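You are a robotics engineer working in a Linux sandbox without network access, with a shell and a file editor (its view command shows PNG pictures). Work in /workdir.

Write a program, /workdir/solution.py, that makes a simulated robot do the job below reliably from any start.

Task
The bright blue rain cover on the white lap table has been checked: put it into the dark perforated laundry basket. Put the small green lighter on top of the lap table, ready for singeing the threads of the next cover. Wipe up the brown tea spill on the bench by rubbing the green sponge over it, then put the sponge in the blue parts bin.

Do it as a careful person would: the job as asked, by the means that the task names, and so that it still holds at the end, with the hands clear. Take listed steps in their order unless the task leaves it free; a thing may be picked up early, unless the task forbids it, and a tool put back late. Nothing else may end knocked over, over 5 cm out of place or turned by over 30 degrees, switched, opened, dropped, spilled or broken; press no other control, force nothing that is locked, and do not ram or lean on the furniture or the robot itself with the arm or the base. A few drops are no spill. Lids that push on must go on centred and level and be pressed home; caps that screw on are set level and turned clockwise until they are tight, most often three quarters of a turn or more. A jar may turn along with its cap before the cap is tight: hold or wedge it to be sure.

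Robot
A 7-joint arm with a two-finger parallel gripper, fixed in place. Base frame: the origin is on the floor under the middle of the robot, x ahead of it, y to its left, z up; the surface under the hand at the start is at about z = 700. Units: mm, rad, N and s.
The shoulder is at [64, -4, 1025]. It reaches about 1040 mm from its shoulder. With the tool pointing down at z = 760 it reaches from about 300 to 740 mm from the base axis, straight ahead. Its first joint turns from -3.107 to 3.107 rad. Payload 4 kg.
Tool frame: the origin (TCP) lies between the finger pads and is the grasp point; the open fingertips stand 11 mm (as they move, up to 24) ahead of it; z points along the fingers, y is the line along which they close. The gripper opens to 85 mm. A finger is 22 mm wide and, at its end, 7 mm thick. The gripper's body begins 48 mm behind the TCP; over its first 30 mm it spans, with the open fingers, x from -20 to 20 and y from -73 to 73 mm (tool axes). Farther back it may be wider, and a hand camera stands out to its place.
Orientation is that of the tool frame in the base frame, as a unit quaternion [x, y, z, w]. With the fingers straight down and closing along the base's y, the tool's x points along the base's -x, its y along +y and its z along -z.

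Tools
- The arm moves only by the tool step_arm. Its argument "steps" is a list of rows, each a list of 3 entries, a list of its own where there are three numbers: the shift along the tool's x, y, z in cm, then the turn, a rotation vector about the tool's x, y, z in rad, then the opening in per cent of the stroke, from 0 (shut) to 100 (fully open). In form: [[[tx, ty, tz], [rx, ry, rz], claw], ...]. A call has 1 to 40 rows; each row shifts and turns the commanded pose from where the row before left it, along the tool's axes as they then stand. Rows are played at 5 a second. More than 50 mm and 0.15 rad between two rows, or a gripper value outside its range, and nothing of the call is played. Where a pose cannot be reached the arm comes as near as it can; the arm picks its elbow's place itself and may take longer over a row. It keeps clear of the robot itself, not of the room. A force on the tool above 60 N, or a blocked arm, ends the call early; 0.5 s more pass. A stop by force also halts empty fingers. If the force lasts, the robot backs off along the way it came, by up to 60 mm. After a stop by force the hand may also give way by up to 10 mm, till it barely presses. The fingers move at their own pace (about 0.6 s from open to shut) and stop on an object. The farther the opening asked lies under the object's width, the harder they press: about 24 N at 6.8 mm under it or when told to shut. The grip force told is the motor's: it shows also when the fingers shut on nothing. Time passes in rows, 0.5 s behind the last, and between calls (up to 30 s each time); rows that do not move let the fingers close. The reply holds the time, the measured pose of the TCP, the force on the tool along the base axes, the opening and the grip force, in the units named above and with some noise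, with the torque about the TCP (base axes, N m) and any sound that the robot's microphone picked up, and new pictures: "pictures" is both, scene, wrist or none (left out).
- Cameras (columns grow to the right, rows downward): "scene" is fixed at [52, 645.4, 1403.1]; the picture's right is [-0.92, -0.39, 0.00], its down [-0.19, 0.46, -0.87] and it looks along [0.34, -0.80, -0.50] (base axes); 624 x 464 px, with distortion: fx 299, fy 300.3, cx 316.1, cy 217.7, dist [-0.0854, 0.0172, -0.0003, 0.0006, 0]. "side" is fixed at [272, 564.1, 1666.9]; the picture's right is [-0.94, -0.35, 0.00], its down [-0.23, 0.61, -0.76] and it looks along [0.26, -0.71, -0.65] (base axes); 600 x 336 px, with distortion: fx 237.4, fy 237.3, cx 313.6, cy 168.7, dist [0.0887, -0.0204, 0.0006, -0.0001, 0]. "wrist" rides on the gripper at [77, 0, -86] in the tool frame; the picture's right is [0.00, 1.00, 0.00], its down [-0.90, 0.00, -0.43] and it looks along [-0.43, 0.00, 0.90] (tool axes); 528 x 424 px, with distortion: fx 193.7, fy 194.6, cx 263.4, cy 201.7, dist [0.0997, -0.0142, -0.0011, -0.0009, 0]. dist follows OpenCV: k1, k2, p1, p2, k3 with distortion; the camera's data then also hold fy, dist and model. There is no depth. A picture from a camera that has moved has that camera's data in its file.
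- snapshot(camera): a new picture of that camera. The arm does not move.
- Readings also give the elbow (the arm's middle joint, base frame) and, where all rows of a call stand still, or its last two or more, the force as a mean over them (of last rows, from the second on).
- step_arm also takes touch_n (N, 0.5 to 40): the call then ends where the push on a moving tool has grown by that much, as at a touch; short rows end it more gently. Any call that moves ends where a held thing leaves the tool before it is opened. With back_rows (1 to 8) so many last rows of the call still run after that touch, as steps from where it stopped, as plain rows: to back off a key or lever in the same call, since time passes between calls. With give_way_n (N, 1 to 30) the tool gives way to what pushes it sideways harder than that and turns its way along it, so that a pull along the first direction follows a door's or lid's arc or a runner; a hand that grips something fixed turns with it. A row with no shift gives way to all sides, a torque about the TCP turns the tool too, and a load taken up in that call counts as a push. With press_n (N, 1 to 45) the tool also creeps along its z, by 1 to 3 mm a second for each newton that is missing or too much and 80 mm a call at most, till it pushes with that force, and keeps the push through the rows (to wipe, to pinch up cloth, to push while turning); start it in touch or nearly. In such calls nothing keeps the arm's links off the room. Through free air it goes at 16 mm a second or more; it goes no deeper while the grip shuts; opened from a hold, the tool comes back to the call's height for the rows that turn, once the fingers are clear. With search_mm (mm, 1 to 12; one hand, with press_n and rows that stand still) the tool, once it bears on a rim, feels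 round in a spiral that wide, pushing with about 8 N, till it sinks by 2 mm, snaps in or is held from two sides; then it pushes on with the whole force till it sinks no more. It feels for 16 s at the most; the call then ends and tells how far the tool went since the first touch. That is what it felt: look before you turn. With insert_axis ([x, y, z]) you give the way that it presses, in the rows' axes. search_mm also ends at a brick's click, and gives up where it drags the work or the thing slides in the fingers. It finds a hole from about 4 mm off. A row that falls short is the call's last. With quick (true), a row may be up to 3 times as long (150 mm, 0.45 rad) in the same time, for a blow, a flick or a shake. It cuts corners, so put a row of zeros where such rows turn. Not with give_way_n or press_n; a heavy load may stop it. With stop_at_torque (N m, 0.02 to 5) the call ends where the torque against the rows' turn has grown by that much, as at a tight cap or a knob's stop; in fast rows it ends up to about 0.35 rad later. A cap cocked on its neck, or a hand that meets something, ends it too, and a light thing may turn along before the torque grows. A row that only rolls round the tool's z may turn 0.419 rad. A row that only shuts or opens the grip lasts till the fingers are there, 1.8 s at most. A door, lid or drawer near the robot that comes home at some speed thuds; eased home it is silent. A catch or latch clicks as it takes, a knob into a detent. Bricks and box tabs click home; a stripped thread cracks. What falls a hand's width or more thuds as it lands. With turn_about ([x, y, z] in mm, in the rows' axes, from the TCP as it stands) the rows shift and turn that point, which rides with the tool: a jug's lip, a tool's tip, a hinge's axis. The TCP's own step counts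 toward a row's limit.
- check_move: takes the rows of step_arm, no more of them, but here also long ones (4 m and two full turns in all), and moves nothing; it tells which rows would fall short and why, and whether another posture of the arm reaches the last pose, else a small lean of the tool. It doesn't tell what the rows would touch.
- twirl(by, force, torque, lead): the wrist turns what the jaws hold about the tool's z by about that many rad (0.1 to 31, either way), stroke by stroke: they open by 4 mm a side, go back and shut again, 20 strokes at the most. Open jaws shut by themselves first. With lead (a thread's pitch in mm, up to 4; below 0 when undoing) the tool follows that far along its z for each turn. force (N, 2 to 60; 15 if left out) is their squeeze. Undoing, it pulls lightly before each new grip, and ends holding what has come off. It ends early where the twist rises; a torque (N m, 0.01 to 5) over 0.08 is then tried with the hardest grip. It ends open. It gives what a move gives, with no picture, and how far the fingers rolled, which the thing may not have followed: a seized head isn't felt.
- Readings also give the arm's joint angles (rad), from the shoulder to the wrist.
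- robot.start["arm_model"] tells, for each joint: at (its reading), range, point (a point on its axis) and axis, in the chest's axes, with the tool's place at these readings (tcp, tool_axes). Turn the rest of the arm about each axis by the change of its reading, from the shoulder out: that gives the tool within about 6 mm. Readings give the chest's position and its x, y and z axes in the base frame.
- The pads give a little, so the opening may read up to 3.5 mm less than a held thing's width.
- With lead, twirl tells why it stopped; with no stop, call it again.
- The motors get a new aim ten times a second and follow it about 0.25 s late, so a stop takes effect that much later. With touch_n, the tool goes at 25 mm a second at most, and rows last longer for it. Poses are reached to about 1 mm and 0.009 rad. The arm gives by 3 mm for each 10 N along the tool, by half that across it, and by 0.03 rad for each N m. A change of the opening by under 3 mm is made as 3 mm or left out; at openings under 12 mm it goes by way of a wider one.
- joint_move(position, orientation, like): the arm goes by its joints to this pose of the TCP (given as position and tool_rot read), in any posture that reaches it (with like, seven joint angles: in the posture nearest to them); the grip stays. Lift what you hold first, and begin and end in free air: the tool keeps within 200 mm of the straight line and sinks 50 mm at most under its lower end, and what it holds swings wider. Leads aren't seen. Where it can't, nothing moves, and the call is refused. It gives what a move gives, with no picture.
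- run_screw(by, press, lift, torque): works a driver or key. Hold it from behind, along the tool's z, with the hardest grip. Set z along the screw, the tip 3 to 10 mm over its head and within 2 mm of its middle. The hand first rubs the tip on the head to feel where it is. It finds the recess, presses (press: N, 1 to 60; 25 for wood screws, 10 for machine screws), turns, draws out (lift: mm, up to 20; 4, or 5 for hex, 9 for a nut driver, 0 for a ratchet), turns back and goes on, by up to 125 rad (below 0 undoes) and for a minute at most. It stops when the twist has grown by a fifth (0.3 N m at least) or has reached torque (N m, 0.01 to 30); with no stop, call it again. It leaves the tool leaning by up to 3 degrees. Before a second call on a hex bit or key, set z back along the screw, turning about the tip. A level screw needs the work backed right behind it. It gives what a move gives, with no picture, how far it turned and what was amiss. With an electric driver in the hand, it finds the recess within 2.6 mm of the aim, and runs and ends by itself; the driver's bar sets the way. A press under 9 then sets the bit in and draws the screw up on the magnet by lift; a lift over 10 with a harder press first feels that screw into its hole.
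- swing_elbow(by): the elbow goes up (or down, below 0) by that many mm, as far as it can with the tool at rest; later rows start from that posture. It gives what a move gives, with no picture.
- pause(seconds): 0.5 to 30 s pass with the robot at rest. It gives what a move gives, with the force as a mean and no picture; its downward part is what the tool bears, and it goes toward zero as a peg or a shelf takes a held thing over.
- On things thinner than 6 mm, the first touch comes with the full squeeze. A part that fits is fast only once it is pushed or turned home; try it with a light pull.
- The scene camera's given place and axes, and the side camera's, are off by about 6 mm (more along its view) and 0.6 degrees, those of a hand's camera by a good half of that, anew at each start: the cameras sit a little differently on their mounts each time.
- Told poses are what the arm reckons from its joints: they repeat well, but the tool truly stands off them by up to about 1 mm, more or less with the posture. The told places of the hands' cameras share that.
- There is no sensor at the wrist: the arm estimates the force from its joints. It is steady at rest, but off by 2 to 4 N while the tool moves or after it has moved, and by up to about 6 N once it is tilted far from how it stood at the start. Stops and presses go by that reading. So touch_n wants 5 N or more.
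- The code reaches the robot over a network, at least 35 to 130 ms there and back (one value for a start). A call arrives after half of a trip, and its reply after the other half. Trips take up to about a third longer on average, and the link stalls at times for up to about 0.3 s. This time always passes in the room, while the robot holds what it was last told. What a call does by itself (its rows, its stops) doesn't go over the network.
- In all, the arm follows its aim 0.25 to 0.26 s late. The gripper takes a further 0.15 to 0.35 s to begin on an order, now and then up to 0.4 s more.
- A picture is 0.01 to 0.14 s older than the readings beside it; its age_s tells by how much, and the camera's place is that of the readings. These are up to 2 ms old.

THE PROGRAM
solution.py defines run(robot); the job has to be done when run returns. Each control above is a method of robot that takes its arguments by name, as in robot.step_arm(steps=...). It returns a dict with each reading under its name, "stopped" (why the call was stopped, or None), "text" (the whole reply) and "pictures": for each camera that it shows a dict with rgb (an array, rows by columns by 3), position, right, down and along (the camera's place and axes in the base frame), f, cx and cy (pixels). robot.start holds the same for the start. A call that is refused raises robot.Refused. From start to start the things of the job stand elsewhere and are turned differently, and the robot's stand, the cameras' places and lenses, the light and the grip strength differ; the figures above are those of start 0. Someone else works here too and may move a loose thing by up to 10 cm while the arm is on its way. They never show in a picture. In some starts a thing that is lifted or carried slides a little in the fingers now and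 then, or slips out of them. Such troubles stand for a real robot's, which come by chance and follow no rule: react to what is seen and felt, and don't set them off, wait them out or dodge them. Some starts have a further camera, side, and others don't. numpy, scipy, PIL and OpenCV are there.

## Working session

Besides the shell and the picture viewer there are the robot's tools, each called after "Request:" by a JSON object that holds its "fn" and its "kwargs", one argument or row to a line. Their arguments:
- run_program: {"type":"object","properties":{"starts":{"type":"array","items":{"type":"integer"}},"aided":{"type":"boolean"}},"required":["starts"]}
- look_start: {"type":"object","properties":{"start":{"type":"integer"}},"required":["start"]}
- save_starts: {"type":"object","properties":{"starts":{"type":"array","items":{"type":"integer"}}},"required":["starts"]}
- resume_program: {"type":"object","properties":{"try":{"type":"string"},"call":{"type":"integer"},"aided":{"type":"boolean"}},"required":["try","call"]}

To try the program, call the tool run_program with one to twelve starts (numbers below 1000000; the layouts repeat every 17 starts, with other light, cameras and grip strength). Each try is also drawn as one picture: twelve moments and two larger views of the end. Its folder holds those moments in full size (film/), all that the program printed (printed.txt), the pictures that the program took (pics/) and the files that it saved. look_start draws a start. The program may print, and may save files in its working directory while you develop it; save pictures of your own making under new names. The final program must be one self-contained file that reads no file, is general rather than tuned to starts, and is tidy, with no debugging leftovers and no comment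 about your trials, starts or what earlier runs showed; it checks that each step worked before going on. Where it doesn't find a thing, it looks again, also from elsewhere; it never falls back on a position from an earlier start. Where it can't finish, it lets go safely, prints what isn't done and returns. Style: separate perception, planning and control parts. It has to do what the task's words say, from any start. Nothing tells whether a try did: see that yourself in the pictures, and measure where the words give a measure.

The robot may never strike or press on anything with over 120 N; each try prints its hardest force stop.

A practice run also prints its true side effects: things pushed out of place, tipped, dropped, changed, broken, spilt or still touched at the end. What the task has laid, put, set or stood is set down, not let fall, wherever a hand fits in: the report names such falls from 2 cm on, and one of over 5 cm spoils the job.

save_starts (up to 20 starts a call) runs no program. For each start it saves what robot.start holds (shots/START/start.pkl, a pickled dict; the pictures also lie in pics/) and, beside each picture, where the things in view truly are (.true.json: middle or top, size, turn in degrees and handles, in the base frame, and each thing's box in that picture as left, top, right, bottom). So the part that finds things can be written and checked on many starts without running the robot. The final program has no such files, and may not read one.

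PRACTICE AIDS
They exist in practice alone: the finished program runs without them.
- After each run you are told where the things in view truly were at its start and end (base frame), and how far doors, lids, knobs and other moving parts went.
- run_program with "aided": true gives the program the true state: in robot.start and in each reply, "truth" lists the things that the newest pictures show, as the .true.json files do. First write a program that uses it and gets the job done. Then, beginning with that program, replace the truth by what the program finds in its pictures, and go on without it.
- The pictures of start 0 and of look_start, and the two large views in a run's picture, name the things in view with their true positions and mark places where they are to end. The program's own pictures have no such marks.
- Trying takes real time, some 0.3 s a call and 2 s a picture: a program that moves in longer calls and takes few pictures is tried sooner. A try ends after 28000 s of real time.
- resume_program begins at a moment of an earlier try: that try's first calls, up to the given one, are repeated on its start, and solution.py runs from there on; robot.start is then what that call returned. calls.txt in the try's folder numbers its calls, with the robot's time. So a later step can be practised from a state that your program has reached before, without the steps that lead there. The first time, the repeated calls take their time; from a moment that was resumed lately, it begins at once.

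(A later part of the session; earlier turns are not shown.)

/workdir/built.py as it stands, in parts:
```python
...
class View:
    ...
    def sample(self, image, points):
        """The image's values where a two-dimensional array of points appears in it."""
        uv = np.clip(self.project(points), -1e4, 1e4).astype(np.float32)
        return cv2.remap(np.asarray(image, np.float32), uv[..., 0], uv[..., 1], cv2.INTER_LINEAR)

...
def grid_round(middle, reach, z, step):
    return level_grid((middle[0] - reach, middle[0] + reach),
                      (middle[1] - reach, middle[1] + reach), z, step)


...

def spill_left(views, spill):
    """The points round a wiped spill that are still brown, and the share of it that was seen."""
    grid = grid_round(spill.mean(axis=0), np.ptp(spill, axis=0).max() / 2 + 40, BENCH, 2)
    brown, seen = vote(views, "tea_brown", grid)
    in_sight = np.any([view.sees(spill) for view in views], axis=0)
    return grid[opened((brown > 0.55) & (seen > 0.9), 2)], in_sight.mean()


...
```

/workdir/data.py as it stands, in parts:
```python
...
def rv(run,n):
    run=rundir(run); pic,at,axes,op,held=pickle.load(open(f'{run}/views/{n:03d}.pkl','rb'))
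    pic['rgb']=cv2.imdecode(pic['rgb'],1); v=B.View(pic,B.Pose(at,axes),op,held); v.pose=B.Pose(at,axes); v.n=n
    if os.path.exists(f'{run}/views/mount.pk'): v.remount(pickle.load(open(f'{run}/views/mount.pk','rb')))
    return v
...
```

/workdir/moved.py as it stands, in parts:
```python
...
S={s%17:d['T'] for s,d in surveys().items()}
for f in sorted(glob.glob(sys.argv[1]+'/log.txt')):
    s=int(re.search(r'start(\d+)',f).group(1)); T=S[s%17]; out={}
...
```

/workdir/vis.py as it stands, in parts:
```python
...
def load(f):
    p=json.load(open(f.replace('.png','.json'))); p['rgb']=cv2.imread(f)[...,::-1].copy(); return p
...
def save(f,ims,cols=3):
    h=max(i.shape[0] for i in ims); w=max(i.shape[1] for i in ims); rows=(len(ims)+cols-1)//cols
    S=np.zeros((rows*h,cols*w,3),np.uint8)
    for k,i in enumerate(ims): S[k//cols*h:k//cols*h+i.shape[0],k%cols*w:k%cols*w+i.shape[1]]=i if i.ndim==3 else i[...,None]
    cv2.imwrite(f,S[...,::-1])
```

Request:
{"fn": "run_program", "kwargs": {
  "starts": [63,64,65,67,68,70,71,72,73,74,75,76]
}}

```text
start 63: the program ran to its end; ended at 189 s after 95 calls; force stops 0; side effects: none; picture: runs/014_start63/film.png
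truly, at the start (base frame, mm): bright blue rain cover middle [844.0, 333.0, 960.0], its own corners (two of the hem, then the upper outer ends) [[759.0, 419.0, 967.0], [753.0, 282.0, 959.0], [904.0, 180.0, 971.0], [949.0, 447.0, 959.0]], the middle of its top edge [933.0, 317.0, 953.0], 90% lying open; laundry basket middle [770.0, -365.0, 874.0], turned -90.0 degrees; thread lighter middle [361.0, 354.0, 706.0], turned -179.0 degrees; lap table top top [780.0, 230.0, 950.0], turned -90.0 degrees; scouring sponge middle [330.0, -80.0, 713.0]; parts bin middle [323.0, -339.0, 762.0], turned -5.0 degrees
truly, at the end (base frame, mm): bright blue rain cover middle [780.0, -389.0, 791.0], its own corners (two of the hem, then the upper outer ends) [[753.0, -335.0, 773.0], [702.0, -409.0, 833.0], [752.0, -349.0, 764.0], [851.0, -382.0, 719.0]], the middle of its top edge [831.0, -443.0, 779.0], 38% lying open; laundry basket middle [770.0, -365.0, 874.0], turned -90.0 degrees; thread lighter middle [781.0, 252.0, 956.0], turned -161.0 degrees; lap table top top [780.0, 230.0, 950.0], turned -90.0 degrees; scouring sponge middle [338.0, -340.0, 717.0]; parts bin middle [323.0, -339.0, 762.0], turned -5.0 degrees; bottle cap middle [508.0, -158.0, 891.0], turned 110.0 degrees
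truly, parts that move: left folding leg turns from 0 (shut) to 96 (open) degrees: -0 at the start, -0 to -0 on the way, 0 at the end; right folding leg turns from 0 (shut) to 96 (open) degrees: -0 at the start, -0 to -0 on the way, -0 at the end
The job is done.

start 64: the program ran to its end; ended at 221 s after 109 calls; force stops 0; side effects: none; picture: runs/014_start64/film.png
truly, at the start (base frame, mm): bright blue rain cover middle [844.0, 333.0, 960.0], its own corners (two of the hem, then the upper outer ends) [[759.0, 419.0, 967.0], [753.0, 282.0, 959.0], [904.0, 180.0, 971.0], [949.0, 447.0, 959.0]], the middle of its top edge [933.0, 317.0, 953.0], 90% lying open; laundry basket middle [770.0, -365.0, 874.0], turned -90.0 degrees; thread lighter middle [241.0, 260.0, 706.0], turned -18.0 degrees; lap table top top [780.0, 230.0, 950.0], turned -90.0 degrees; scouring sponge middle [330.0, -80.0, 713.0]; parts bin middle [338.0, -350.0, 762.0], turned -168.0 degrees
truly, at the end (base frame, mm): bright blue rain cover middle [757.0, -382.0, 785.0], its own corners (two of the hem, then the upper outer ends) [[747.0, -330.0, 751.0], [679.0, -363.0, 811.0], [728.0, -365.0, 747.0], [839.0, -398.0, 744.0]], the middle of its top edge [801.0, -437.0, 769.0], 38% lying open; laundry basket middle [770.0, -365.0, 874.0], turned -90.0 degrees; thread lighter middle [752.0, 257.0, 956.0], turned 17.0 degrees; lap table top top [780.0, 230.0, 950.0], turned -90.0 degrees; scouring sponge middle [358.0, -347.0, 717.0]; parts bin middle [338.0, -350.0, 762.0], turned -168.0 degrees; bottle cap middle [508.0, -158.0, 891.0], turned 110.0 degrees
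truly, parts that move: left folding leg turns from 0 (shut) to 96 (open) degrees: -0 at the start, -0 to -0 on the way, 0 at the end; right folding leg turns from 0 (shut) to 96 (open) degrees: -0 at the start, -0 to -0 on the way, -0 at the end
Could not put the lighter on the lap table at try 1: stopped in row 29: the held thing left the tool
The job is done.

start 65: the program ran to its end; ended at 192 s after 95 calls; force stops 0; side effects: none; picture: runs/014_start65/film.png
truly, at the start (base frame, mm): bright blue rain cover middle [844.0, 183.0, 960.0], its own corners (two of the hem, then the upper outer ends) [[759.0, 269.0, 967.0], [753.0, 132.0, 959.0], [904.0, 30.0, 971.0], [949.0, 297.0, 959.0]], the middle of its top edge [933.0, 167.0, 953.0], 90% lying open; laundry basket middle [770.0, -515.0, 874.0], turned -90.0 degrees; thread lighter middle [324.0, 89.0, 706.0], turned 161.0 degrees; lap table top top [780.0, 80.0, 950.0], turned -90.0 degrees; scouring sponge middle [330.0, -230.0, 713.0]; parts bin middle [311.0, -425.0, 762.0], turned 112.0 degrees
truly, at the end (base frame, mm): bright blue rain cover middle [722.0, -499.0, 781.0], its own corners (two of the hem, then the upper outer ends) [[714.0, -411.0, 768.0], [662.0, -517.0, 810.0], [715.0, -500.0, 729.0], [801.0, -472.0, 747.0]], the middle of its top edge [781.0, -559.0, 786.0], 43% lying open; laundry basket middle [770.0, -515.0, 874.0], turned -90.0 degrees; thread lighter middle [731.0, 97.0, 956.0], turned -172.0 degrees; lap table top top [780.0, 80.0, 950.0], turned -90.0 degrees; scouring sponge middle [320.0, -440.0, 717.0]; parts bin middle [311.0, -425.0, 762.0], turned 112.0 degrees
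truly, parts that move: left folding leg turns from 0 (shut) to 96 (open) degrees: -0 at the start, -0 to -0 on the way, -0 at the end; right folding leg turns from 0 (shut) to 96 (open) degrees: -0 at the start, -0 to -0 on the way, -0 at the end
The job is done.

start 67: the program ran to its end; ended at 186 s after 95 calls; force stops 0; side effects: none; picture: runs/014_start67/film.png
truly, at the start (base frame, mm): bright blue rain cover middle [894.0, 233.0, 960.0], its own corners (two of the hem, then the upper outer ends) [[809.0, 319.0, 967.0], [803.0, 182.0, 959.0], [954.0, 80.0, 971.0], [999.0, 347.0, 959.0]], the middle of its top edge [983.0, 217.0, 953.0], 90% lying open; laundry basket middle [820.0, -465.0, 874.0], turned -90.0 degrees; thread lighter middle [261.0, 282.0, 706.0], turned 178.0 degrees; lap table top top [830.0, 130.0, 950.0], turned -90.0 degrees; scouring sponge middle [380.0, -180.0, 713.0]; parts bin middle [340.0, -397.0, 762.0], turned -165.0 degrees
truly, at the end (base frame, mm): bright blue rain cover middle [790.0, -449.0, 793.0], its own corners (two of the hem, then the upper outer ends) [[763.0, -400.0, 764.0], [743.0, -486.0, 843.0], [746.0, -410.0, 736.0], [842.0, -448.0, 740.0]], the middle of its top edge [796.0, -498.0, 790.0], 32% lying open; laundry basket middle [820.0, -465.0, 874.0], turned -90.0 degrees; thread lighter middle [810.0, 173.0, 956.0], turned -175.0 degrees; lap table top top [832.0, 130.0, 950.0], turned -91.0 degrees; scouring sponge middle [359.0, -394.0, 717.0]; parts bin middle [340.0, -397.0, 762.0], turned -165.0 degrees; bottle cap middle [558.0, -258.0, 891.0], turned 110.0 degrees
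truly, parts that move: left folding leg turns from 0 (shut) to 96 (open) degrees: -0 at the start, -0 to 0.1 on the way, 0 at the end; right folding leg turns from 0 (shut) to 96 (open) degrees: -0 at the start, -0 to -0 on the way, -0 at the end
The job is done.

start 68: the program ran to its end; ended at 197 s after 95 calls; force stops 0; side effects: none; picture: runs/014_start68/film.png
truly, at the start (base frame, mm): bright blue rain cover middle [844.0, 83.0, 960.0], its own corners (two of the hem, then the upper outer ends) [[759.0, 169.0, 967.0], [753.0, 32.0, 959.0], [904.0, -70.0, 971.0], [949.0, 197.0, 959.0]], the middle of its top edge [933.0, 67.0, 953.0], 90% lying open; laundry basket middle [770.0, -615.0, 874.0], turned -90.0 degrees; thread lighter middle [350.0, 143.0, 706.0], turned -124.0 degrees; lap table top top [780.0, -20.0, 950.0], turned -90.0 degrees; scouring sponge middle [330.0, -330.0, 713.0]; parts bin middle [336.0, -597.0, 762.0], turned 11.0 degrees
truly, at the end (base frame, mm): bright blue rain cover middle [734.0, -586.0, 781.0], its own corners (two of the hem, then the upper outer ends) [[762.0, -557.0, 745.0], [683.0, -539.0, 774.0], [728.0, -646.0, 750.0], [736.0, -598.0, 757.0]], the middle of its top edge [799.0, -615.0, 764.0], 33% lying open; laundry basket middle [770.0, -615.0, 874.0], turned -90.0 degrees; thread lighter middle [782.0, 3.0, 956.0], turned -180.0 degrees; lap table top top [780.0, -20.0, 950.0], turned -90.0 degrees; scouring sponge middle [353.0, -591.0, 717.0]; parts bin middle [336.0, -597.0, 762.0], turned 11.0 degrees
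truly, parts that move: left folding leg turns from 0 (shut) to 96 (open) degrees: -0 at the start, -0 to -0 on the way, -0 at the end; right folding leg turns from 0 (shut) to 96 (open) degrees: -0 at the start, -0 to -0 on the way, -0 at the end
The job is done.

start 70: the program ran to its end; ended at 185 s after 96 calls; force stops 0; side effects: none; picture: runs/014_start70/film.png
truly, at the start (base frame, mm): bright blue rain cover middle [844.0, 183.0, 960.0], its own corners (two of the hem, then the upper outer ends) [[759.0, 269.0, 967.0], [753.0, 132.0, 959.0], [904.0, 30.0, 971.0], [949.0, 297.0, 959.0]], the middle of its top edge [933.0, 167.0, 953.0], 90% lying open; laundry basket middle [770.0, -515.0, 874.0], turned -90.0 degrees; thread lighter middle [323.0, 367.0, 706.0], turned -77.0 degrees; lap table top top [780.0, 80.0, 950.0], turned -90.0 degrees; scouring sponge middle [330.0, -230.0, 713.0]; parts bin middle [317.0, -449.0, 762.0], turned -41.0 degrees
truly, at the end (base frame, mm): bright blue rain cover middle [733.0, -483.0, 779.0], its own corners (two of the hem, then the upper outer ends) [[724.0, -427.0, 760.0], [711.0, -422.0, 797.0], [713.0, -477.0, 736.0], [802.0, -512.0, 749.0]], the middle of its top edge [746.0, -564.0, 786.0], 37% lying open; laundry basket middle [770.0, -515.0, 874.0], turned -90.0 degrees; thread lighter middle [806.0, 101.0, 956.0], turned -172.0 degrees; lap table top top [780.0, 80.0, 950.0], turned -90.0 degrees; scouring sponge middle [331.0, -460.0, 717.0]; parts bin middle [317.0, -449.0, 762.0], turned -41.0 degrees
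truly, parts that move: left folding leg turns from 0 (shut) to 96 (open) degrees: -0 at the start, -0 to -0 on the way, 0 at the end; right folding leg turns from 0 (shut) to 96 (open) degrees: -0 at the start, -0 to -0 on the way, -0 at the end
The job is done.

start 71: the program ran to its end; ended at 216 s after 109 calls; force stops 0; side effects: none; picture: runs/014_start71/film.png
truly, at the start (base frame, mm): bright blue rain cover middle [844.0, 83.0, 960.0], its own corners (two of the hem, then the upper outer ends) [[759.0, 169.0, 967.0], [753.0, 32.0, 959.0], [904.0, -70.0, 971.0], [949.0, 197.0, 959.0]], the middle of its top edge [933.0, 67.0, 953.0], 90% lying open; laundry basket middle [770.0, -615.0, 874.0], turned -90.0 degrees; thread lighter middle [345.0, -48.0, 706.0], turned -87.0 degrees; lap table top top [780.0, -20.0, 950.0], turned -90.0 degrees; scouring sponge middle [330.0, -330.0, 713.0]; parts bin middle [296.0, -549.0, 762.0], turned 31.0 degrees
truly, at the end (base frame, mm): bright blue rain cover middle [727.0, -568.0, 784.0], its own corners (two of the hem, then the upper outer ends) [[727.0, -518.0, 757.0], [678.0, -583.0, 736.0], [792.0, -640.0, 766.0], [765.0, -580.0, 750.0]], the middle of its top edge [771.0, -515.0, 799.0], 33% lying open; laundry basket middle [770.0, -615.0, 874.0], turned -90.0 degrees; thread lighter middle [732.0, -6.0, 956.0], turned -15.0 degrees; lap table top top [780.0, -20.0, 950.0], turned -90.0 degrees; scouring sponge middle [289.0, -556.0, 717.0]; parts bin middle [296.0, -549.0, 762.0], turned 31.0 degrees
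truly, parts that move: left folding leg turns from 0 (shut) to 96 (open) degrees: -0 at the start, -0 to -0 on the way, 0 at the end; right folding leg turns from 0 (shut) to 96 (open) degrees: -0 at the start, -0 to -0 on the way, -0 at the end
Could not put the lighter on the lap table at try 1: stopped in row 26: the held thing left the tool
The job is done.

start 72: the program ran to its end; ended at 186 s after 96 calls; force stops 0; side effects: none; picture: runs/014_start72/film.png
truly, at the start (base frame, mm): bright blue rain cover middle [844.0, 383.0, 960.0], its own corners (two of the hem, then the upper outer ends) [[759.0, 469.0, 967.0], [753.0, 332.0, 959.0], [904.0, 230.0, 971.0], [949.0, 497.0, 959.0]], the middle of its top edge [933.0, 367.0, 953.0], 90% lying open; laundry basket middle [770.0, -315.0, 874.0], turned -90.0 degrees; thread lighter middle [323.0, 552.0, 706.0], turned -80.0 degrees; lap table top top [780.0, 280.0, 950.0], turned -90.0 degrees; scouring sponge middle [330.0, -30.0, 713.0]; parts bin middle [347.0, -303.0, 762.0], turned -165.0 degrees; bottle cap middle [508.0, -108.0, 891.0], turned 110.0 degrees
truly, at the end (base frame, mm): bright blue rain cover middle [759.0, -338.0, 790.0], its own corners (two of the hem, then the upper outer ends) [[743.0, -284.0, 776.0], [691.0, -341.0, 850.0], [708.0, -291.0, 740.0], [816.0, -360.0, 748.0]], the middle of its top edge [767.0, -380.0, 760.0], 32% lying open; laundry basket middle [770.0, -315.0, 874.0], turned -90.0 degrees; thread lighter middle [756.0, 297.0, 956.0], turned -157.0 degrees; lap table top top [780.0, 280.0, 950.0], turned -90.0 degrees; scouring sponge middle [365.0, -301.0, 717.0]; parts bin middle [347.0, -303.0, 762.0], turned -165.0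 degrees; bottle cap middle [508.0, -108.0, 891.0], turned 110.0 degrees; water bottle middle [508.0, -108.0, 799.0], turned 110.0 degrees
truly, parts that move: left folding leg turns from 0 (shut) to 96 (open) degrees: -0 at the start, -0 to -0 on the way, 0 at the end; right folding leg turns from 0 (shut) to 96 (open) degrees: -0 at the start, -0 to -0 on the way, -0 at the end
The job is done.

start 73: the program ran to its end; ended at 184 s after 96 calls; force stops 0; side effects: none; picture: runs/014_start73/film.png
truly, at the start (base frame, mm): bright blue rain cover middle [844.0, 183.0, 960.0], its own corners (two of the hem, then the upper outer ends) [[759.0, 269.0, 967.0], [753.0, 132.0, 959.0], [904.0, 30.0, 971.0], [949.0, 297.0, 959.0]], the middle of its top edge [933.0, 167.0, 953.0], 90% lying open; laundry basket middle [770.0, -515.0, 874.0], turned -90.0 degrees; thread lighter middle [322.0, 266.0, 706.0], turned -13.0 degrees; lap table top top [780.0, 80.0, 950.0], turned -90.0 degrees; scouring sponge middle [330.0, -230.0, 713.0]; parts bin middle [288.0, -398.0, 762.0], turned -119.0 degrees; bottle cap middle [508.0, -308.0, 891.0], turned 110.0 degrees
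truly, at the end (base frame, mm): bright blue rain cover middle [736.0, -485.0, 792.0], its own corners (two of the hem, then the upper outer ends) [[748.0, -431.0, 751.0], [672.0, -464.0, 824.0], [724.0, -510.0, 735.0], [750.0, -489.0, 744.0]], the middle of its top edge [805.0, -509.0, 764.0], 32% lying open; laundry basket middle [770.0, -515.0, 874.0], turned -90.0 degrees; thread lighter middle [792.0, 97.0, 956.0], turned 8.0 degrees; lap table top top [780.0, 80.0, 950.0], turned -90.0 degrees; scouring sponge middle [282.0, -410.0, 717.0]; parts bin middle [288.0, -398.0, 762.0], turned -119.0 degrees
truly, parts that move: left folding leg turns from 0 (shut) to 96 (open) degrees: -0 at the start, -0 to 0.1 on the way, 0.1 at the end; right folding leg turns from 0 (shut) to 96 (open) degrees: -0 at the start, -0 to 0.1 on the way, 0 at the end
The job is done.

start 74: the program ran to its end; ended at 184 s after 95 calls; force stops 0; side effects: none; picture: runs/014_start74/film.png
truly, at the start (base frame, mm): bright blue rain cover middle [844.0, 183.0, 960.0], its own corners (two of the hem, then the upper outer ends) [[759.0, 270.0, 967.0], [753.0, 132.0, 959.0], [904.0, 30.0, 971.0], [949.0, 297.0, 959.0]], the middle of its top edge [933.0, 167.0, 953.0], 90% lying open; laundry basket middle [770.0, -515.0, 874.0], turned -90.0 degrees; thread lighter middle [441.0, 208.0, 706.0], turned -85.0 degrees; lap table top top [780.0, 80.0, 950.0], turned -90.0 degrees; scouring sponge middle [330.0, -230.0, 713.0]; parts bin middle [312.0, -400.0, 762.0], turned 71.0 degrees; bottle cap middle [508.0, -308.0, 891.0], turned 110.0 degrees
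truly, at the end (base frame, mm): bright blue rain cover middle [711.0, -501.0, 777.0], its own corners (two of the hem, then the upper outer ends) [[717.0, -428.0, 763.0], [657.0, -516.0, 774.0], [715.0, -471.0, 751.0], [764.0, -527.0, 766.0]], the middle of its top edge [714.0, -579.0, 785.0], 34% lying open; laundry basket middle [770.0, -515.0, 874.0], turned -90.0 degrees; thread lighter middle [804.0, 100.0, 956.0], turned -173.0 degrees; lap table top top [780.0, 80.0, 950.0], turned -90.0 degrees; scouring sponge middle [304.0, -417.0, 717.0]; parts bin middle [312.0, -400.0, 762.0], turned 71.0 degrees
truly, parts that move: left folding leg turns from 0 (shut) to 96 (open) degrees: -0 at the start, -0 to 0.1 on the way, 0.1 at the end; right folding leg turns from 0 (shut) to 96 (open) degrees: -0 at the start, -0 to 0.1 on the way, 0.1 at the end
The job is done.

start 75: the program ran to its end; ended at 182 s after 95 calls; force stops 0; side effects: none; picture: runs/014_start75/film.png
truly, at the start (base frame, mm): bright blue rain cover middle [844.0, 283.0, 960.0], its own corners (two of the hem, then the upper outer ends) [[759.0, 369.0, 967.0], [753.0, 232.0, 959.0], [904.0, 130.0, 971.0], [949.0, 397.0, 959.0]], the middle of its top edge [933.0, 267.0, 953.0], 90% lying open; laundry basket middle [770.0, -415.0, 874.0], turned -90.0 degrees; thread lighter middle [280.0, 294.0, 706.0], turned 154.0 degrees; lap table top top [780.0, 180.0, 950.0], turned -90.0 degrees; scouring sponge middle [330.0, -130.0, 713.0]; parts bin middle [265.0, -280.0, 762.0], turned 26.0 degrees; bottle cap middle [508.0, -208.0, 891.0], turned 110.0 degrees
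truly, at the end (base frame, mm): bright blue rain cover middle [782.0, -438.0, 791.0], its own corners (two of the hem, then the upper outer ends) [[749.0, -382.0, 779.0], [702.0, -435.0, 833.0], [767.0, -403.0, 770.0], [857.0, -435.0, 718.0]], the middle of its top edge [843.0, -492.0, 801.0], 36% lying open; laundry basket middle [770.0, -415.0, 874.0], turned -90.0 degrees; thread lighter middle [818.0, 171.0, 956.0], turned -150.0 degrees; lap table top top [780.0, 180.0, 950.0], turned -90.0 degrees; scouring sponge middle [281.0, -274.0, 717.0]; parts bin middle [265.0, -280.0, 762.0], turned 26.0 degrees; bottle cap middle [508.0, -208.0, 891.0], turned 110.0 degrees
truly, parts that move: left folding leg turns from 0 (shut) to 96 (open) degrees: -0 at the start, -0 to -0 on the way, -0 at the end; right folding leg turns from 0 (shut) to 96 (open) degrees: -0 at the start, -0 to -0 on the way, -0 at the end
The job is done.

start 76: the program ran to its end; ended at 193 s after 95 calls; force stops 0; side effects: none; picture: runs/014_start76/film.png
truly, at the start (base frame, mm): bright blue rain cover middle [844.0, 283.0, 960.0], its own corners (two of the hem, then the upper outer ends) [[759.0, 369.0, 967.0], [753.0, 232.0, 959.0], [904.0, 130.0, 971.0], [949.0, 397.0, 959.0]], the middle of its top edge [933.0, 267.0, 953.0], 90% lying open; laundry basket middle [770.0, -415.0, 874.0], turned -90.0 degrees; thread lighter middle [201.0, 403.0, 706.0], turned -105.0 degrees; lap table top top [780.0, 180.0, 950.0], turned -90.0 degrees; scouring sponge middle [330.0, -130.0, 713.0]; parts bin middle [278.0, -324.0, 762.0], turned 60.0 degrees
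truly, at the end (base frame, mm): bright blue rain cover middle [774.0, -416.0, 787.0], its own corners (two of the hem, then the upper outer ends) [[750.0, -384.0, 751.0], [711.0, -409.0, 814.0], [703.0, -452.0, 738.0], [832.0, -413.0, 730.0]], the middle of its top edge [814.0, -489.0, 785.0], 38% lying open; laundry basket middle [770.0, -415.0, 874.0], turned -90.0 degrees; thread lighter middle [788.0, 202.0, 956.0], turned -164.0 degrees; lap table top top [780.0, 180.0, 950.0], turned -90.0 degrees; scouring sponge middle [268.0, -341.0, 717.0]; parts bin middle [278.0, -324.0, 762.0], turned 60.0 degrees; bottle cap middle [508.0, -208.0, 891.0], turned 110.0 degrees
truly, parts that move: left folding leg turns from 0 (shut) to 96 (open) degrees: -0 at the start, -0 to 0.2 on the way, 0.2 at the end; right folding leg turns from 0 (shut) to 96 (open) degrees: -0 at the start, -0 to 0.1 on the way, 0 at the end
The job is done.
```

```bash
cd /workdir && for r in 011_start43 011_start45 011_start50 012_start54 012_start61 014_start64 014_start71; do echo $r; grep -B5 "^#.*left the tool" runs/$r/log.txt | grep "^#" | tail -3 | cut -c1-110; done; cat > t22.py <<'E'
from data import *
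import sys,re
# before / after wipe crops, rectified on the bench
ims=[]
for run in sorted(glob.glob(sys.argv[1])):
    L=open(run+'/log.txt').read().split('\n')
    last=0; before=after=None; place=None
    for l in L:
        m=re.match(r'#(\d+) snapshot',l)
        if m: last=int(m.group(1))
        if l.strip().startswith('find_spill -> A'):
            before=last; place=np.array([float(x) for x in re.search(r'\)\[(.*?)\]',l).group(1).split()])
        if l.strip().startswith('spill_left'): after=last
    g=B.grid_round(place,90,700,1.0); col=[]
    for n in (before,after):
        v=rv(run,n); col.append(np.clip(v.sample(v.rgb,g),0,255).astype(np.uint8)[::-1,::-1])
    im=np.ascontiguousarray(np.vstack(col)); cv2.putText(im,run.split('start')[1],(5,20),0,0.7,(255,0,0),2); ims.append(im)
save('v/a.png',ims,8)
E
python t22.py 'runs/01[24]_start*'
```

```text
011_start43
#45 step_arm 3 {} t95.0 [271.4, 268.3, 728.7] F[-1.9, -1.0, 1.6] w24.3/39.7 q[ 1.68  0.88  0.8   2.44  1.09 -0
#46 step_arm 2 {} t96.2 [271.8, 268.7, 774.0] F[-1.0, 0.1, -1.1] w24.0/39.4 q[ 1.5   0.61  0.52  2.42  1.44 -0
#47 step_arm 40 {} t99.6 [270.5, 269.0, 1001.0] F[0.1, 0.1, -1.7] w0.0/31.1 q[ 0.77  0.02 -0.35  2.05  0.31  0
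011_start45
#45 step_arm 3 {} t91.8 [369.9, 68.3, 728.7] F[0.0, -0.2, -1.9] w23.9/33.8 q[ 0.24  0.7   0.07  2.49  0.26 -0.
#46 step_arm 2 {} t93.0 [369.1, 67.8, 774.4] F[-0.2, 1.2, -0.2] w23.9/33.4 q[ 0.18  0.52 -0.01  2.47  0.28 -0.
#47 step_arm 36 {} t98.0 [491.5, 82.6, 1017.8] F[0.3, 0.5, -0.3] w0.0/25.0 q[-0.18  0.24 -0.43  1.73  0.11  1.
011_start50
#47 step_arm 40 {} t108.1 [730.0, 219.5, 1017.4] F[0.6, 0.2, 0.0] w24.0/24.5 q[ 0.28  0.8  -0.16  0.79  0.17  
#48 step_arm 4 {} t109.5 [800.6, 149.0, 1017.3] F[-0.1, -0.5, -0.2] w12.0/3.0 q[ 0.17  1.02 -0.17  0.34  0.14 
#49 step_arm 4 {'touch_n': 6.0} t109.8 [800.5, 149.0, 1017.1] F[-0.1, -0.7, -0.3] w0.0/19.1 q[ 0.17  1.02 -0.1
012_start54
#45 step_arm 3 {} t91.3 [345.7, -46.6, 728.9] F[1.0, -0.4, 1.0] w24.0/31.4 q[ 0.45  0.76  0.41  2.41  0.38  0.
#46 step_arm 2 {} t92.2 [345.9, -46.5, 774.5] F[0.3, 0.7, -2.5] w24.0/30.6 q[ 0.42  0.58  0.36  2.4   0.47  0.
#47 step_arm 26 {} t98.2 [783.3, 0.8, 1018.6] F[-1.6, -0.9, 0.0] w0.0/24.8 q[-0.02  0.87 -0.06  0.65  0.06  1.
012_start61
#45 step_arm 3 {} t91.6 [381.1, 382.1, 728.3] F[0.6, -1.8, 2.5] w24.0/35.9 q[ 1.06  0.83  0.07  1.88  0.65  0.
#46 step_arm 2 {} t92.5 [381.1, 381.6, 773.8] F[0.4, -2.5, 1.9] w24.0/36.1 q[ 1.02  0.73 -0.    1.87  0.61  0.
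#47 step_arm 23 {} t97.9 [740.3, 295.6, 1020.4] F[-0.5, -1.7, 3.5] w0.0/28.4 q[ 0.34  0.95 -0.29  0.5   0.26  
014_start64
#45 step_arm 3 {} t99.7 [246.9, 258.6, 728.8] F[0.8, 0.0, 0.1] w24.1/32.8 q[ 1.46  0.74  0.3   2.35  1.1   0.1
#46 step_arm 2 {} t100.6 [247.0, 258.7, 773.9] F[1.7, -0.8, 0.1] w24.1/33.2 q[ 1.27  0.58  0.05  2.34  0.94  0
#47 step_arm 29 {} t107.4 [772.3, 250.4, 1016.3] F[0.5, 2.1, 0.8] w0.0/26.5 q[ 0.29  1.03 -0.29  0.34  0.26  1
014_start71
#45 step_arm 3 {} t97.1 [346.9, -52.3, 729.4] F[1.2, 0.1, -0.6] w24.1/36.5 q[ 0.42  0.75  0.39  2.41  0.72  0.
#46 step_arm 2 {} t98.0 [346.7, -52.5, 774.8] F[0.5, 0.0, -1.8] w24.1/36.6 q[ 0.31  0.57  0.23  2.39  0.71  0.
#47 step_arm 27 {} t104.0 [779.4, -0.9, 1017.6] F[-0.5, 0.2, -1.4] w0.0/29.5 q[-0.06  0.87 -0.25  0.67  0.26  
```

View /workdir/v/a.png

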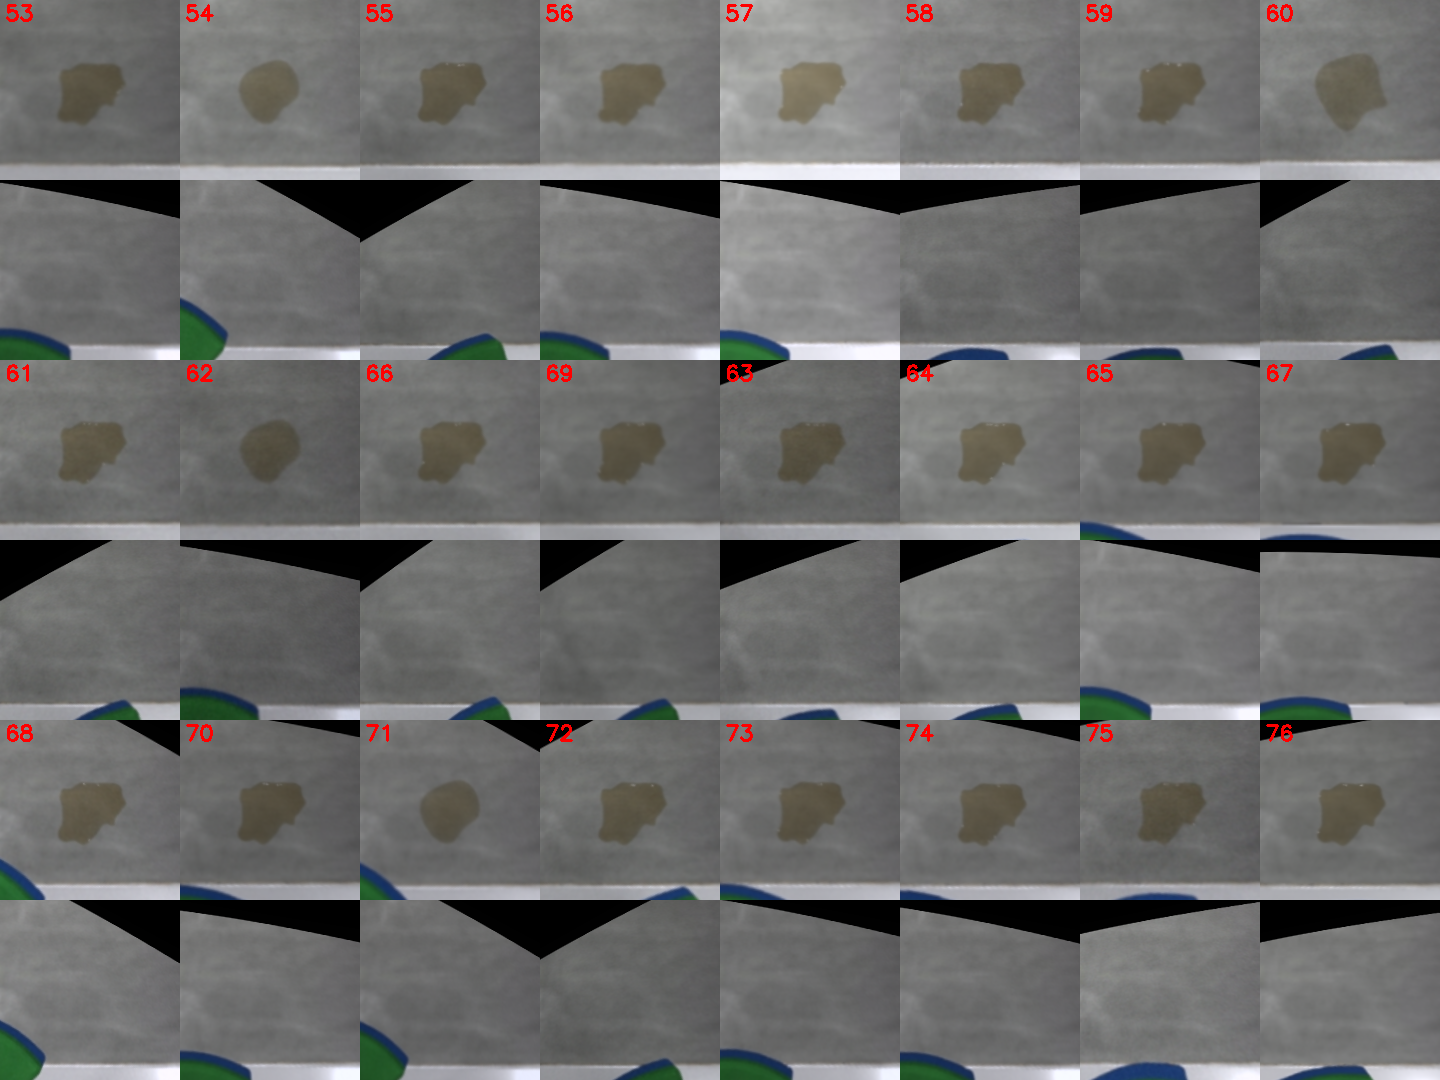

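```bash
cd /workdir && python - <<'E'
import cv2, glob, numpy as np
fs=sorted(glob.glob('shots/*/pics/*scene.png'))
print(len(fs))
import json
for f in fs:
    j=json.load(open(f.replace('.png','.json'))); print(f.split('/')[1],np.round(j['position']),end='; ')
ims=[cv2.imread(f) for f in fs if f.split('/')[1] in ('0','1','2','3','4','5')]
cv2.imwrite('v/a.png',np.vstack([np.hstack(ims[:3]),np.hstack(ims[3:6])]))
E
```

```text
17
0 [  52.  645. 1403.]; 1 [ 222.  646. 1403.]; 10 [ 222.  646. 1562.]; 11 [ 223.  496. 1404.]; 12 [ 222. -647. 1562.]; 13 [ 401.  645. 1403.]; 14 [ 401.  645. 1403.]; 15 [ 402.  646. 1402.]; 16 [  53.  497. 1402.]; 2 [ 223.  497. 1402.]; 3 [ 400. -647. 1561.]; 4 [  52.  646. 1402.]; 5 [ 401.  646. 1402.]; 6 [ 399.  645. 1404.]; 7 [ 402. -647. 1402.]; 8 [ 402. -498. 1561.]; 9 [ 400. -646. 1402.]; 
```

View /workdir/v/a.png

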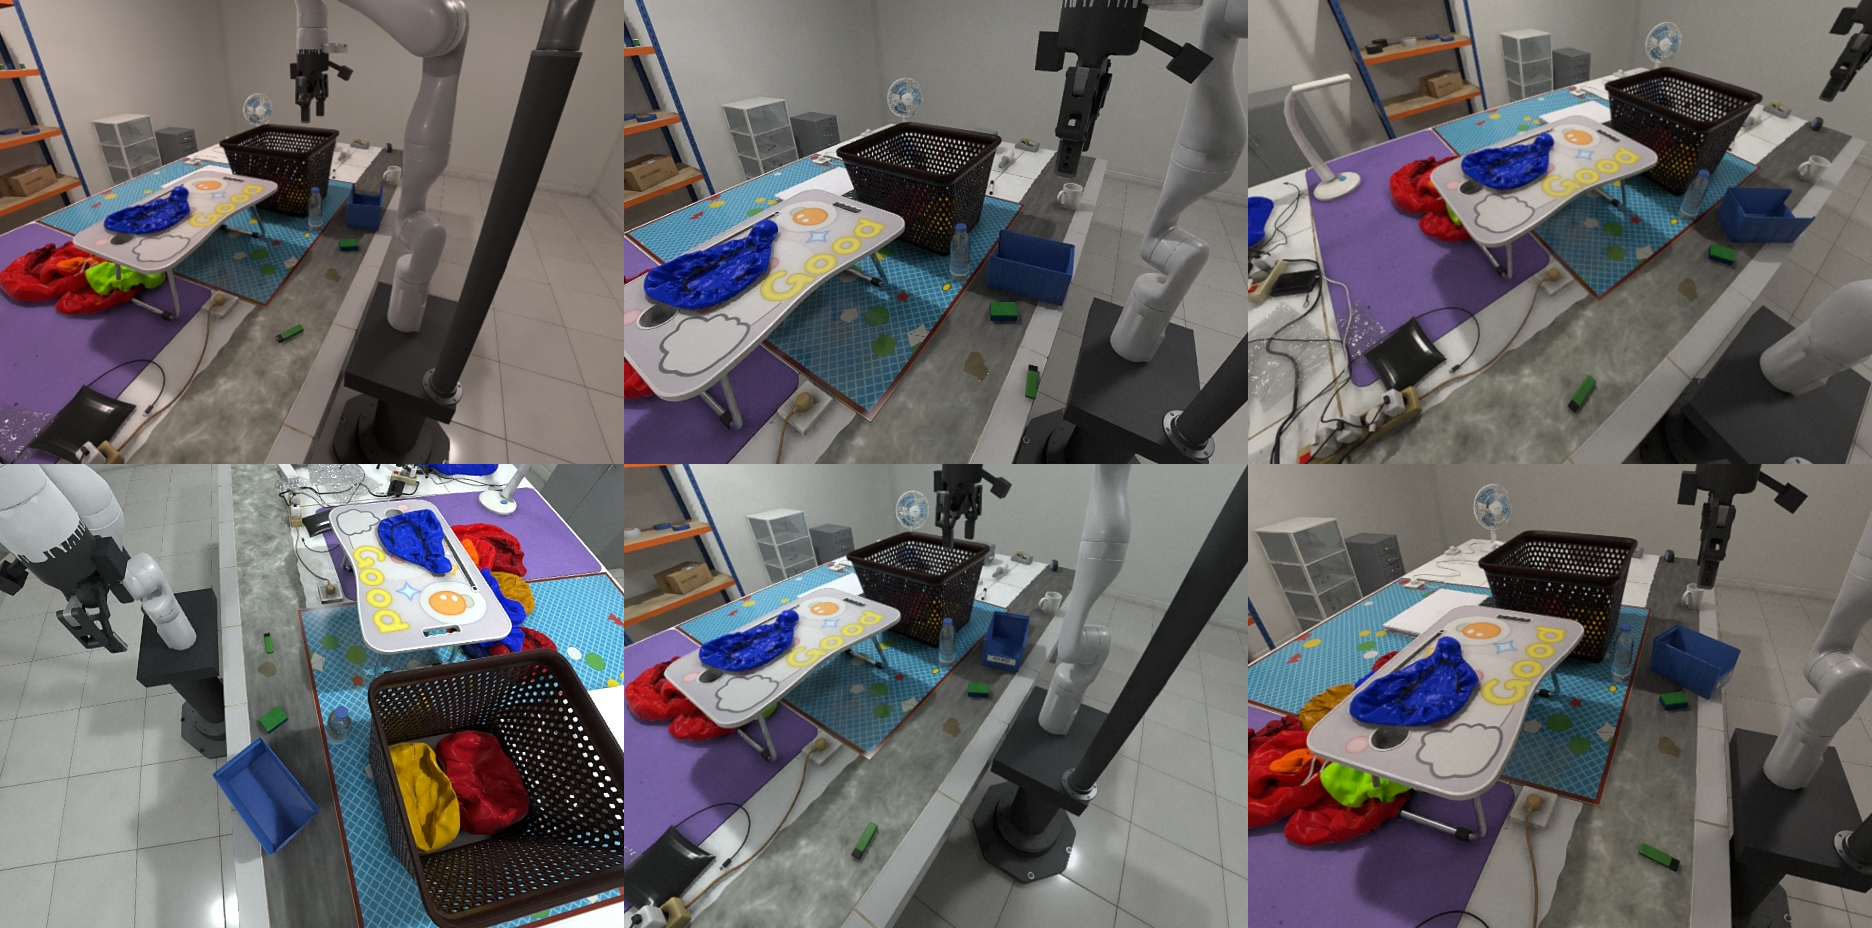

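```bash
cd /workdir && mkdir -p bak && cp -r src bak/src_014 && cat fuzz.py && cat t17.py
```

```text
"""kinematic fuzz of Job + Planner with perception stubbed"""
import sys,pickle,time,builtins,traceback,collections
import numpy as np, built as B
from data import surveys
np.set_printoptions(precision=2,suppress=True)
S=surveys(); starts=[d['start'] for d in S.values()]
keep={k:getattr(B,k) for k in dir(B)}
class Refused(Exception): pass
def trial(seed,wild):
    r=np.random.default_rng(seed); s=list(S)[seed%17]; d=S[s]; T=d['T']
    sh=np.array(T['scouring sponge']['centre'])-[330,-330,713]
    def mv(p=0.25):
        if wild and r.random()<p: return r.uniform(30,100)*B.heading(r.uniform(0,6.3))
        return np.zeros(3)
    th=lambda n,size,dy=0: B.Thing(np.array([*T[n]['centre'][:2],700.])+[*r.normal(0,3,2),0],np.radians(T[n].get('yaw',28.7)+dy+r.normal(0,1)),size)
    room=B.Room(B.Thing(np.array([800,0,700.])+sh,np.pi/2,B.TABLE),th('laundry basket',B.BASKET,90),th('parts bin',B.BIN,-90),B.Thing(np.array([508,-408,700.])+sh,0,B.BOTTLE))
    L=th('thread lighter',B.LIGHTER.looks[0].size); Sp=th('scouring sponge',B.SPONGE.looks[0].size)
    def free(t,others,gap):
        pts=t.to_base(B.level_grid((-.5,.51),(-.5,.51),0,0.1).reshape(-1,3)*t.size)
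        return pts[:,0].min()>sh[0]+120 and all(o.inset(pts).max()<-gap for o in others)
    def shove(t,others,turn,gap=15):
        for _ in range(20):
            m=mv(); n=B.replace(t,foot=t.foot+m,yaw=t.yaw+(r.uniform(-turn,turn) if m.any() else 0))
            if not m.any() or free(n,others,gap): return n
        return t
    room.basket=shove(room.basket,[room.table,room.bottle],0.2,0)
    room.bin=shove(room.bin,[room.basket,room.bottle,Sp],0.3)
    Sp=shove(Sp,[room.bin,room.bottle,L],0.5); L=shove(L,[room.bin,room.bottle,Sp,room.table],3)
    if wild==2:
        a=r.uniform(0,1); L=B.replace(L,foot=np.array([r.uniform(430,620)+sh[0],L.foot[1]*0.3+0.7*sh[1]+r.normal(0,30),700]),yaw=r.normal(0.2,0.6))
    c=np.array([846,97,965.])+sh+mv(); g=B.grid_round(c,220,965,4).reshape(-1,3); dd=95-np.linalg.norm((g-c)*[1,r.uniform(0.45,0.8),1],axis=1)
    cloth=B.Cloth(g[dd>0],dd[dd>0])
    c=np.array([329,-147,700.])+sh; g=B.grid_round(c,36,700,3).reshape(-1,3); spill=g[np.linalg.norm(g-c,axis=1)<33]
    log=[]; stat=dict(slack=99,clear=99,tip=0)
    class Arm(keep['Arm']):
        def __init__(s,robot): s._p=B.pose_of(robot.start); s.asked=85.; s.held=0
        pose=property(lambda s:s._p); opening=property(lambda s:max(s.asked,s.held)); push=0.; squeezing=True
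        def walk(s,path,landing):
            for p in path:
                k=job.planner.linkage.slack(p)
                if k<stat['slack'] and cur[0]: stat['slack']=k; stat['sat']=(p.at.round(),cur[0])
                k=job.planner.clearance([p],s.opening,job.load if isinstance(job.load,B.Grip) else None,True)
                if k<stat['clear']: stat['clear']=k; stat['cat']=(p.at.round(),cur[0])
            if path: s._p=path[-1]
        def follow(s,path,step=0): s.walk(path,False)
        def feel(s,path,tol):
            if tol==22: s.walk([p for p in path[:-1] if p.at[2]>path[-1].at[2]+12]+[path[-1].raised(12)],True); return 12.
            s.walk(path,True); return 0.
        def rub(s,path,f): s.walk(path,True)
        def grip(s,o): s.asked=o; s.held=24 if cur[0]=='lay_lighter' else 0
        def reposture(s,p,a): s._p=p
    B.Arm=Arm; cur=['']
    class R: start=d['start']; Refused=Refused
    job=B.Job(R); 
    class V:
        def remount(s,e): pass
    job.look=lambda: V()
    for n in 'stow_cover lay_lighter wipe_spill bin_sponge'.split():
        def w(f,n):
            def g(a): cur[0]=n; return f(a)
            return g
        setattr(job,n,w(getattr(job,n),n))
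    B.mount_error=lambda v:0; B.find_table=lambda v:room.table; B.find_basket=lambda v,*a:room.basket; B.find_bin=lambda v,*a:room.bin; B.find_bottle=lambda v,a:room.bottle
    B.refit_table=lambda v,t:t; B.find_cloth=lambda *a:cloth; B.cloth_is_there=B.box_is_there=B.green_within=lambda *a:True
    B.locate_cover=lambda *a:np.zeros(3); B.cover_on_rim=B.bin_has_moved=lambda *a:False
    B.find_box=lambda v,k,*a:L if k is B.LIGHTER else Sp; B.find_spill=lambda *a:spill; B.spill_left=lambda *a:([],1)
    B.print=lambda m:log.append(m)
    ot=job.planner.onto_table
    def o2(g):
        p=ot(g); stat['tip']=np.arccos(np.clip((p.axes@g.pose.axes.T)[2,2],-1,1)); return p
    job.planner.onto_table=o2
    t=time.time(); job.run()
    bad=len(log)>1 or stat['slack']<-3 or stat['clear']<5
    if bad: print(seed,'lay',s%17,[m[10:] for m in log[:-1][:1]],len(log),*([round(stat['slack']),*stat['sat']] if stat['slack']<-3 else []),*([round(stat['clear']),*stat['cat']] if stat['clear']<5 else []),'L',L.foot[:2].round(),'S',Sp.foot[:2].round(),'bin',room.bin.foot[:2].round(),round(np.degrees(room.bin.yaw)),'bask',room.basket.foot[:2].round())
    return bad,stat['tip'],stat['clear'],time.time()-t
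a,b,wild=map(int,sys.argv[1:4])
res=np.array([trial(k,wild) for k in range(a,b)]); print('bad',res[:,0].sum(),'of',len(res),'tips',np.sort(res[:,1])[-6:],'clear',np.sort(res[:,2])[:6],'t',res[:,3].max())
from data import *
S=surveys()
import sys
for s in (17,18,32):
    d=S[s]; T=d['T']; P=B.Planner(d['start']); R=P.room
    sh=np.array(T['scouring sponge']['centre'])-[330,-330,713]
    th=lambda n,size,dy=0: B.Thing(np.array([*T[n]['centre'][:2],700.]),np.radians(T[n].get('yaw',28.7)+dy),size)
    R.table=B.Thing(np.array([800,0,700.])+sh,np.pi/2,B.TABLE); R.basket=th('laundry basket',B.BASKET,90); R.bin=th('parts bin',B.BIN,-90); R.bottle=th('bottle cap',B.BOTTLE)
    cur=P.survey()[-1]; print('layout',s%17)
    for x in (150,180,480,520,550,570,590,610,630):
        row=''
        for yaw in np.arange(0,np.pi,np.pi/12):
            L=B.Thing(np.array([x,40,700.])+sh,yaw,B.LIGHTER.looks[0].size)
            try:
                st='g'; p=P.grasp(L,B.LIGHTER,48,cur); st='r'; P.route(cur,P.hover(p,140),48); P.route(P.hover(p,140),P.hover(p,55),48); P.route(P.hover(p,55),p.raised(27),48)
                G=B.Grip(p,L,B.LIGHTER,24); st='t'; q=P.onto_table(G); st='c'; P.route(P.hover(p,45),P.hover(q,40),24,G); st=str(int(np.arccos(-p.axes[2,2])*10))
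            except B.Setback: pass
            row+=st
        print(x,row)
```

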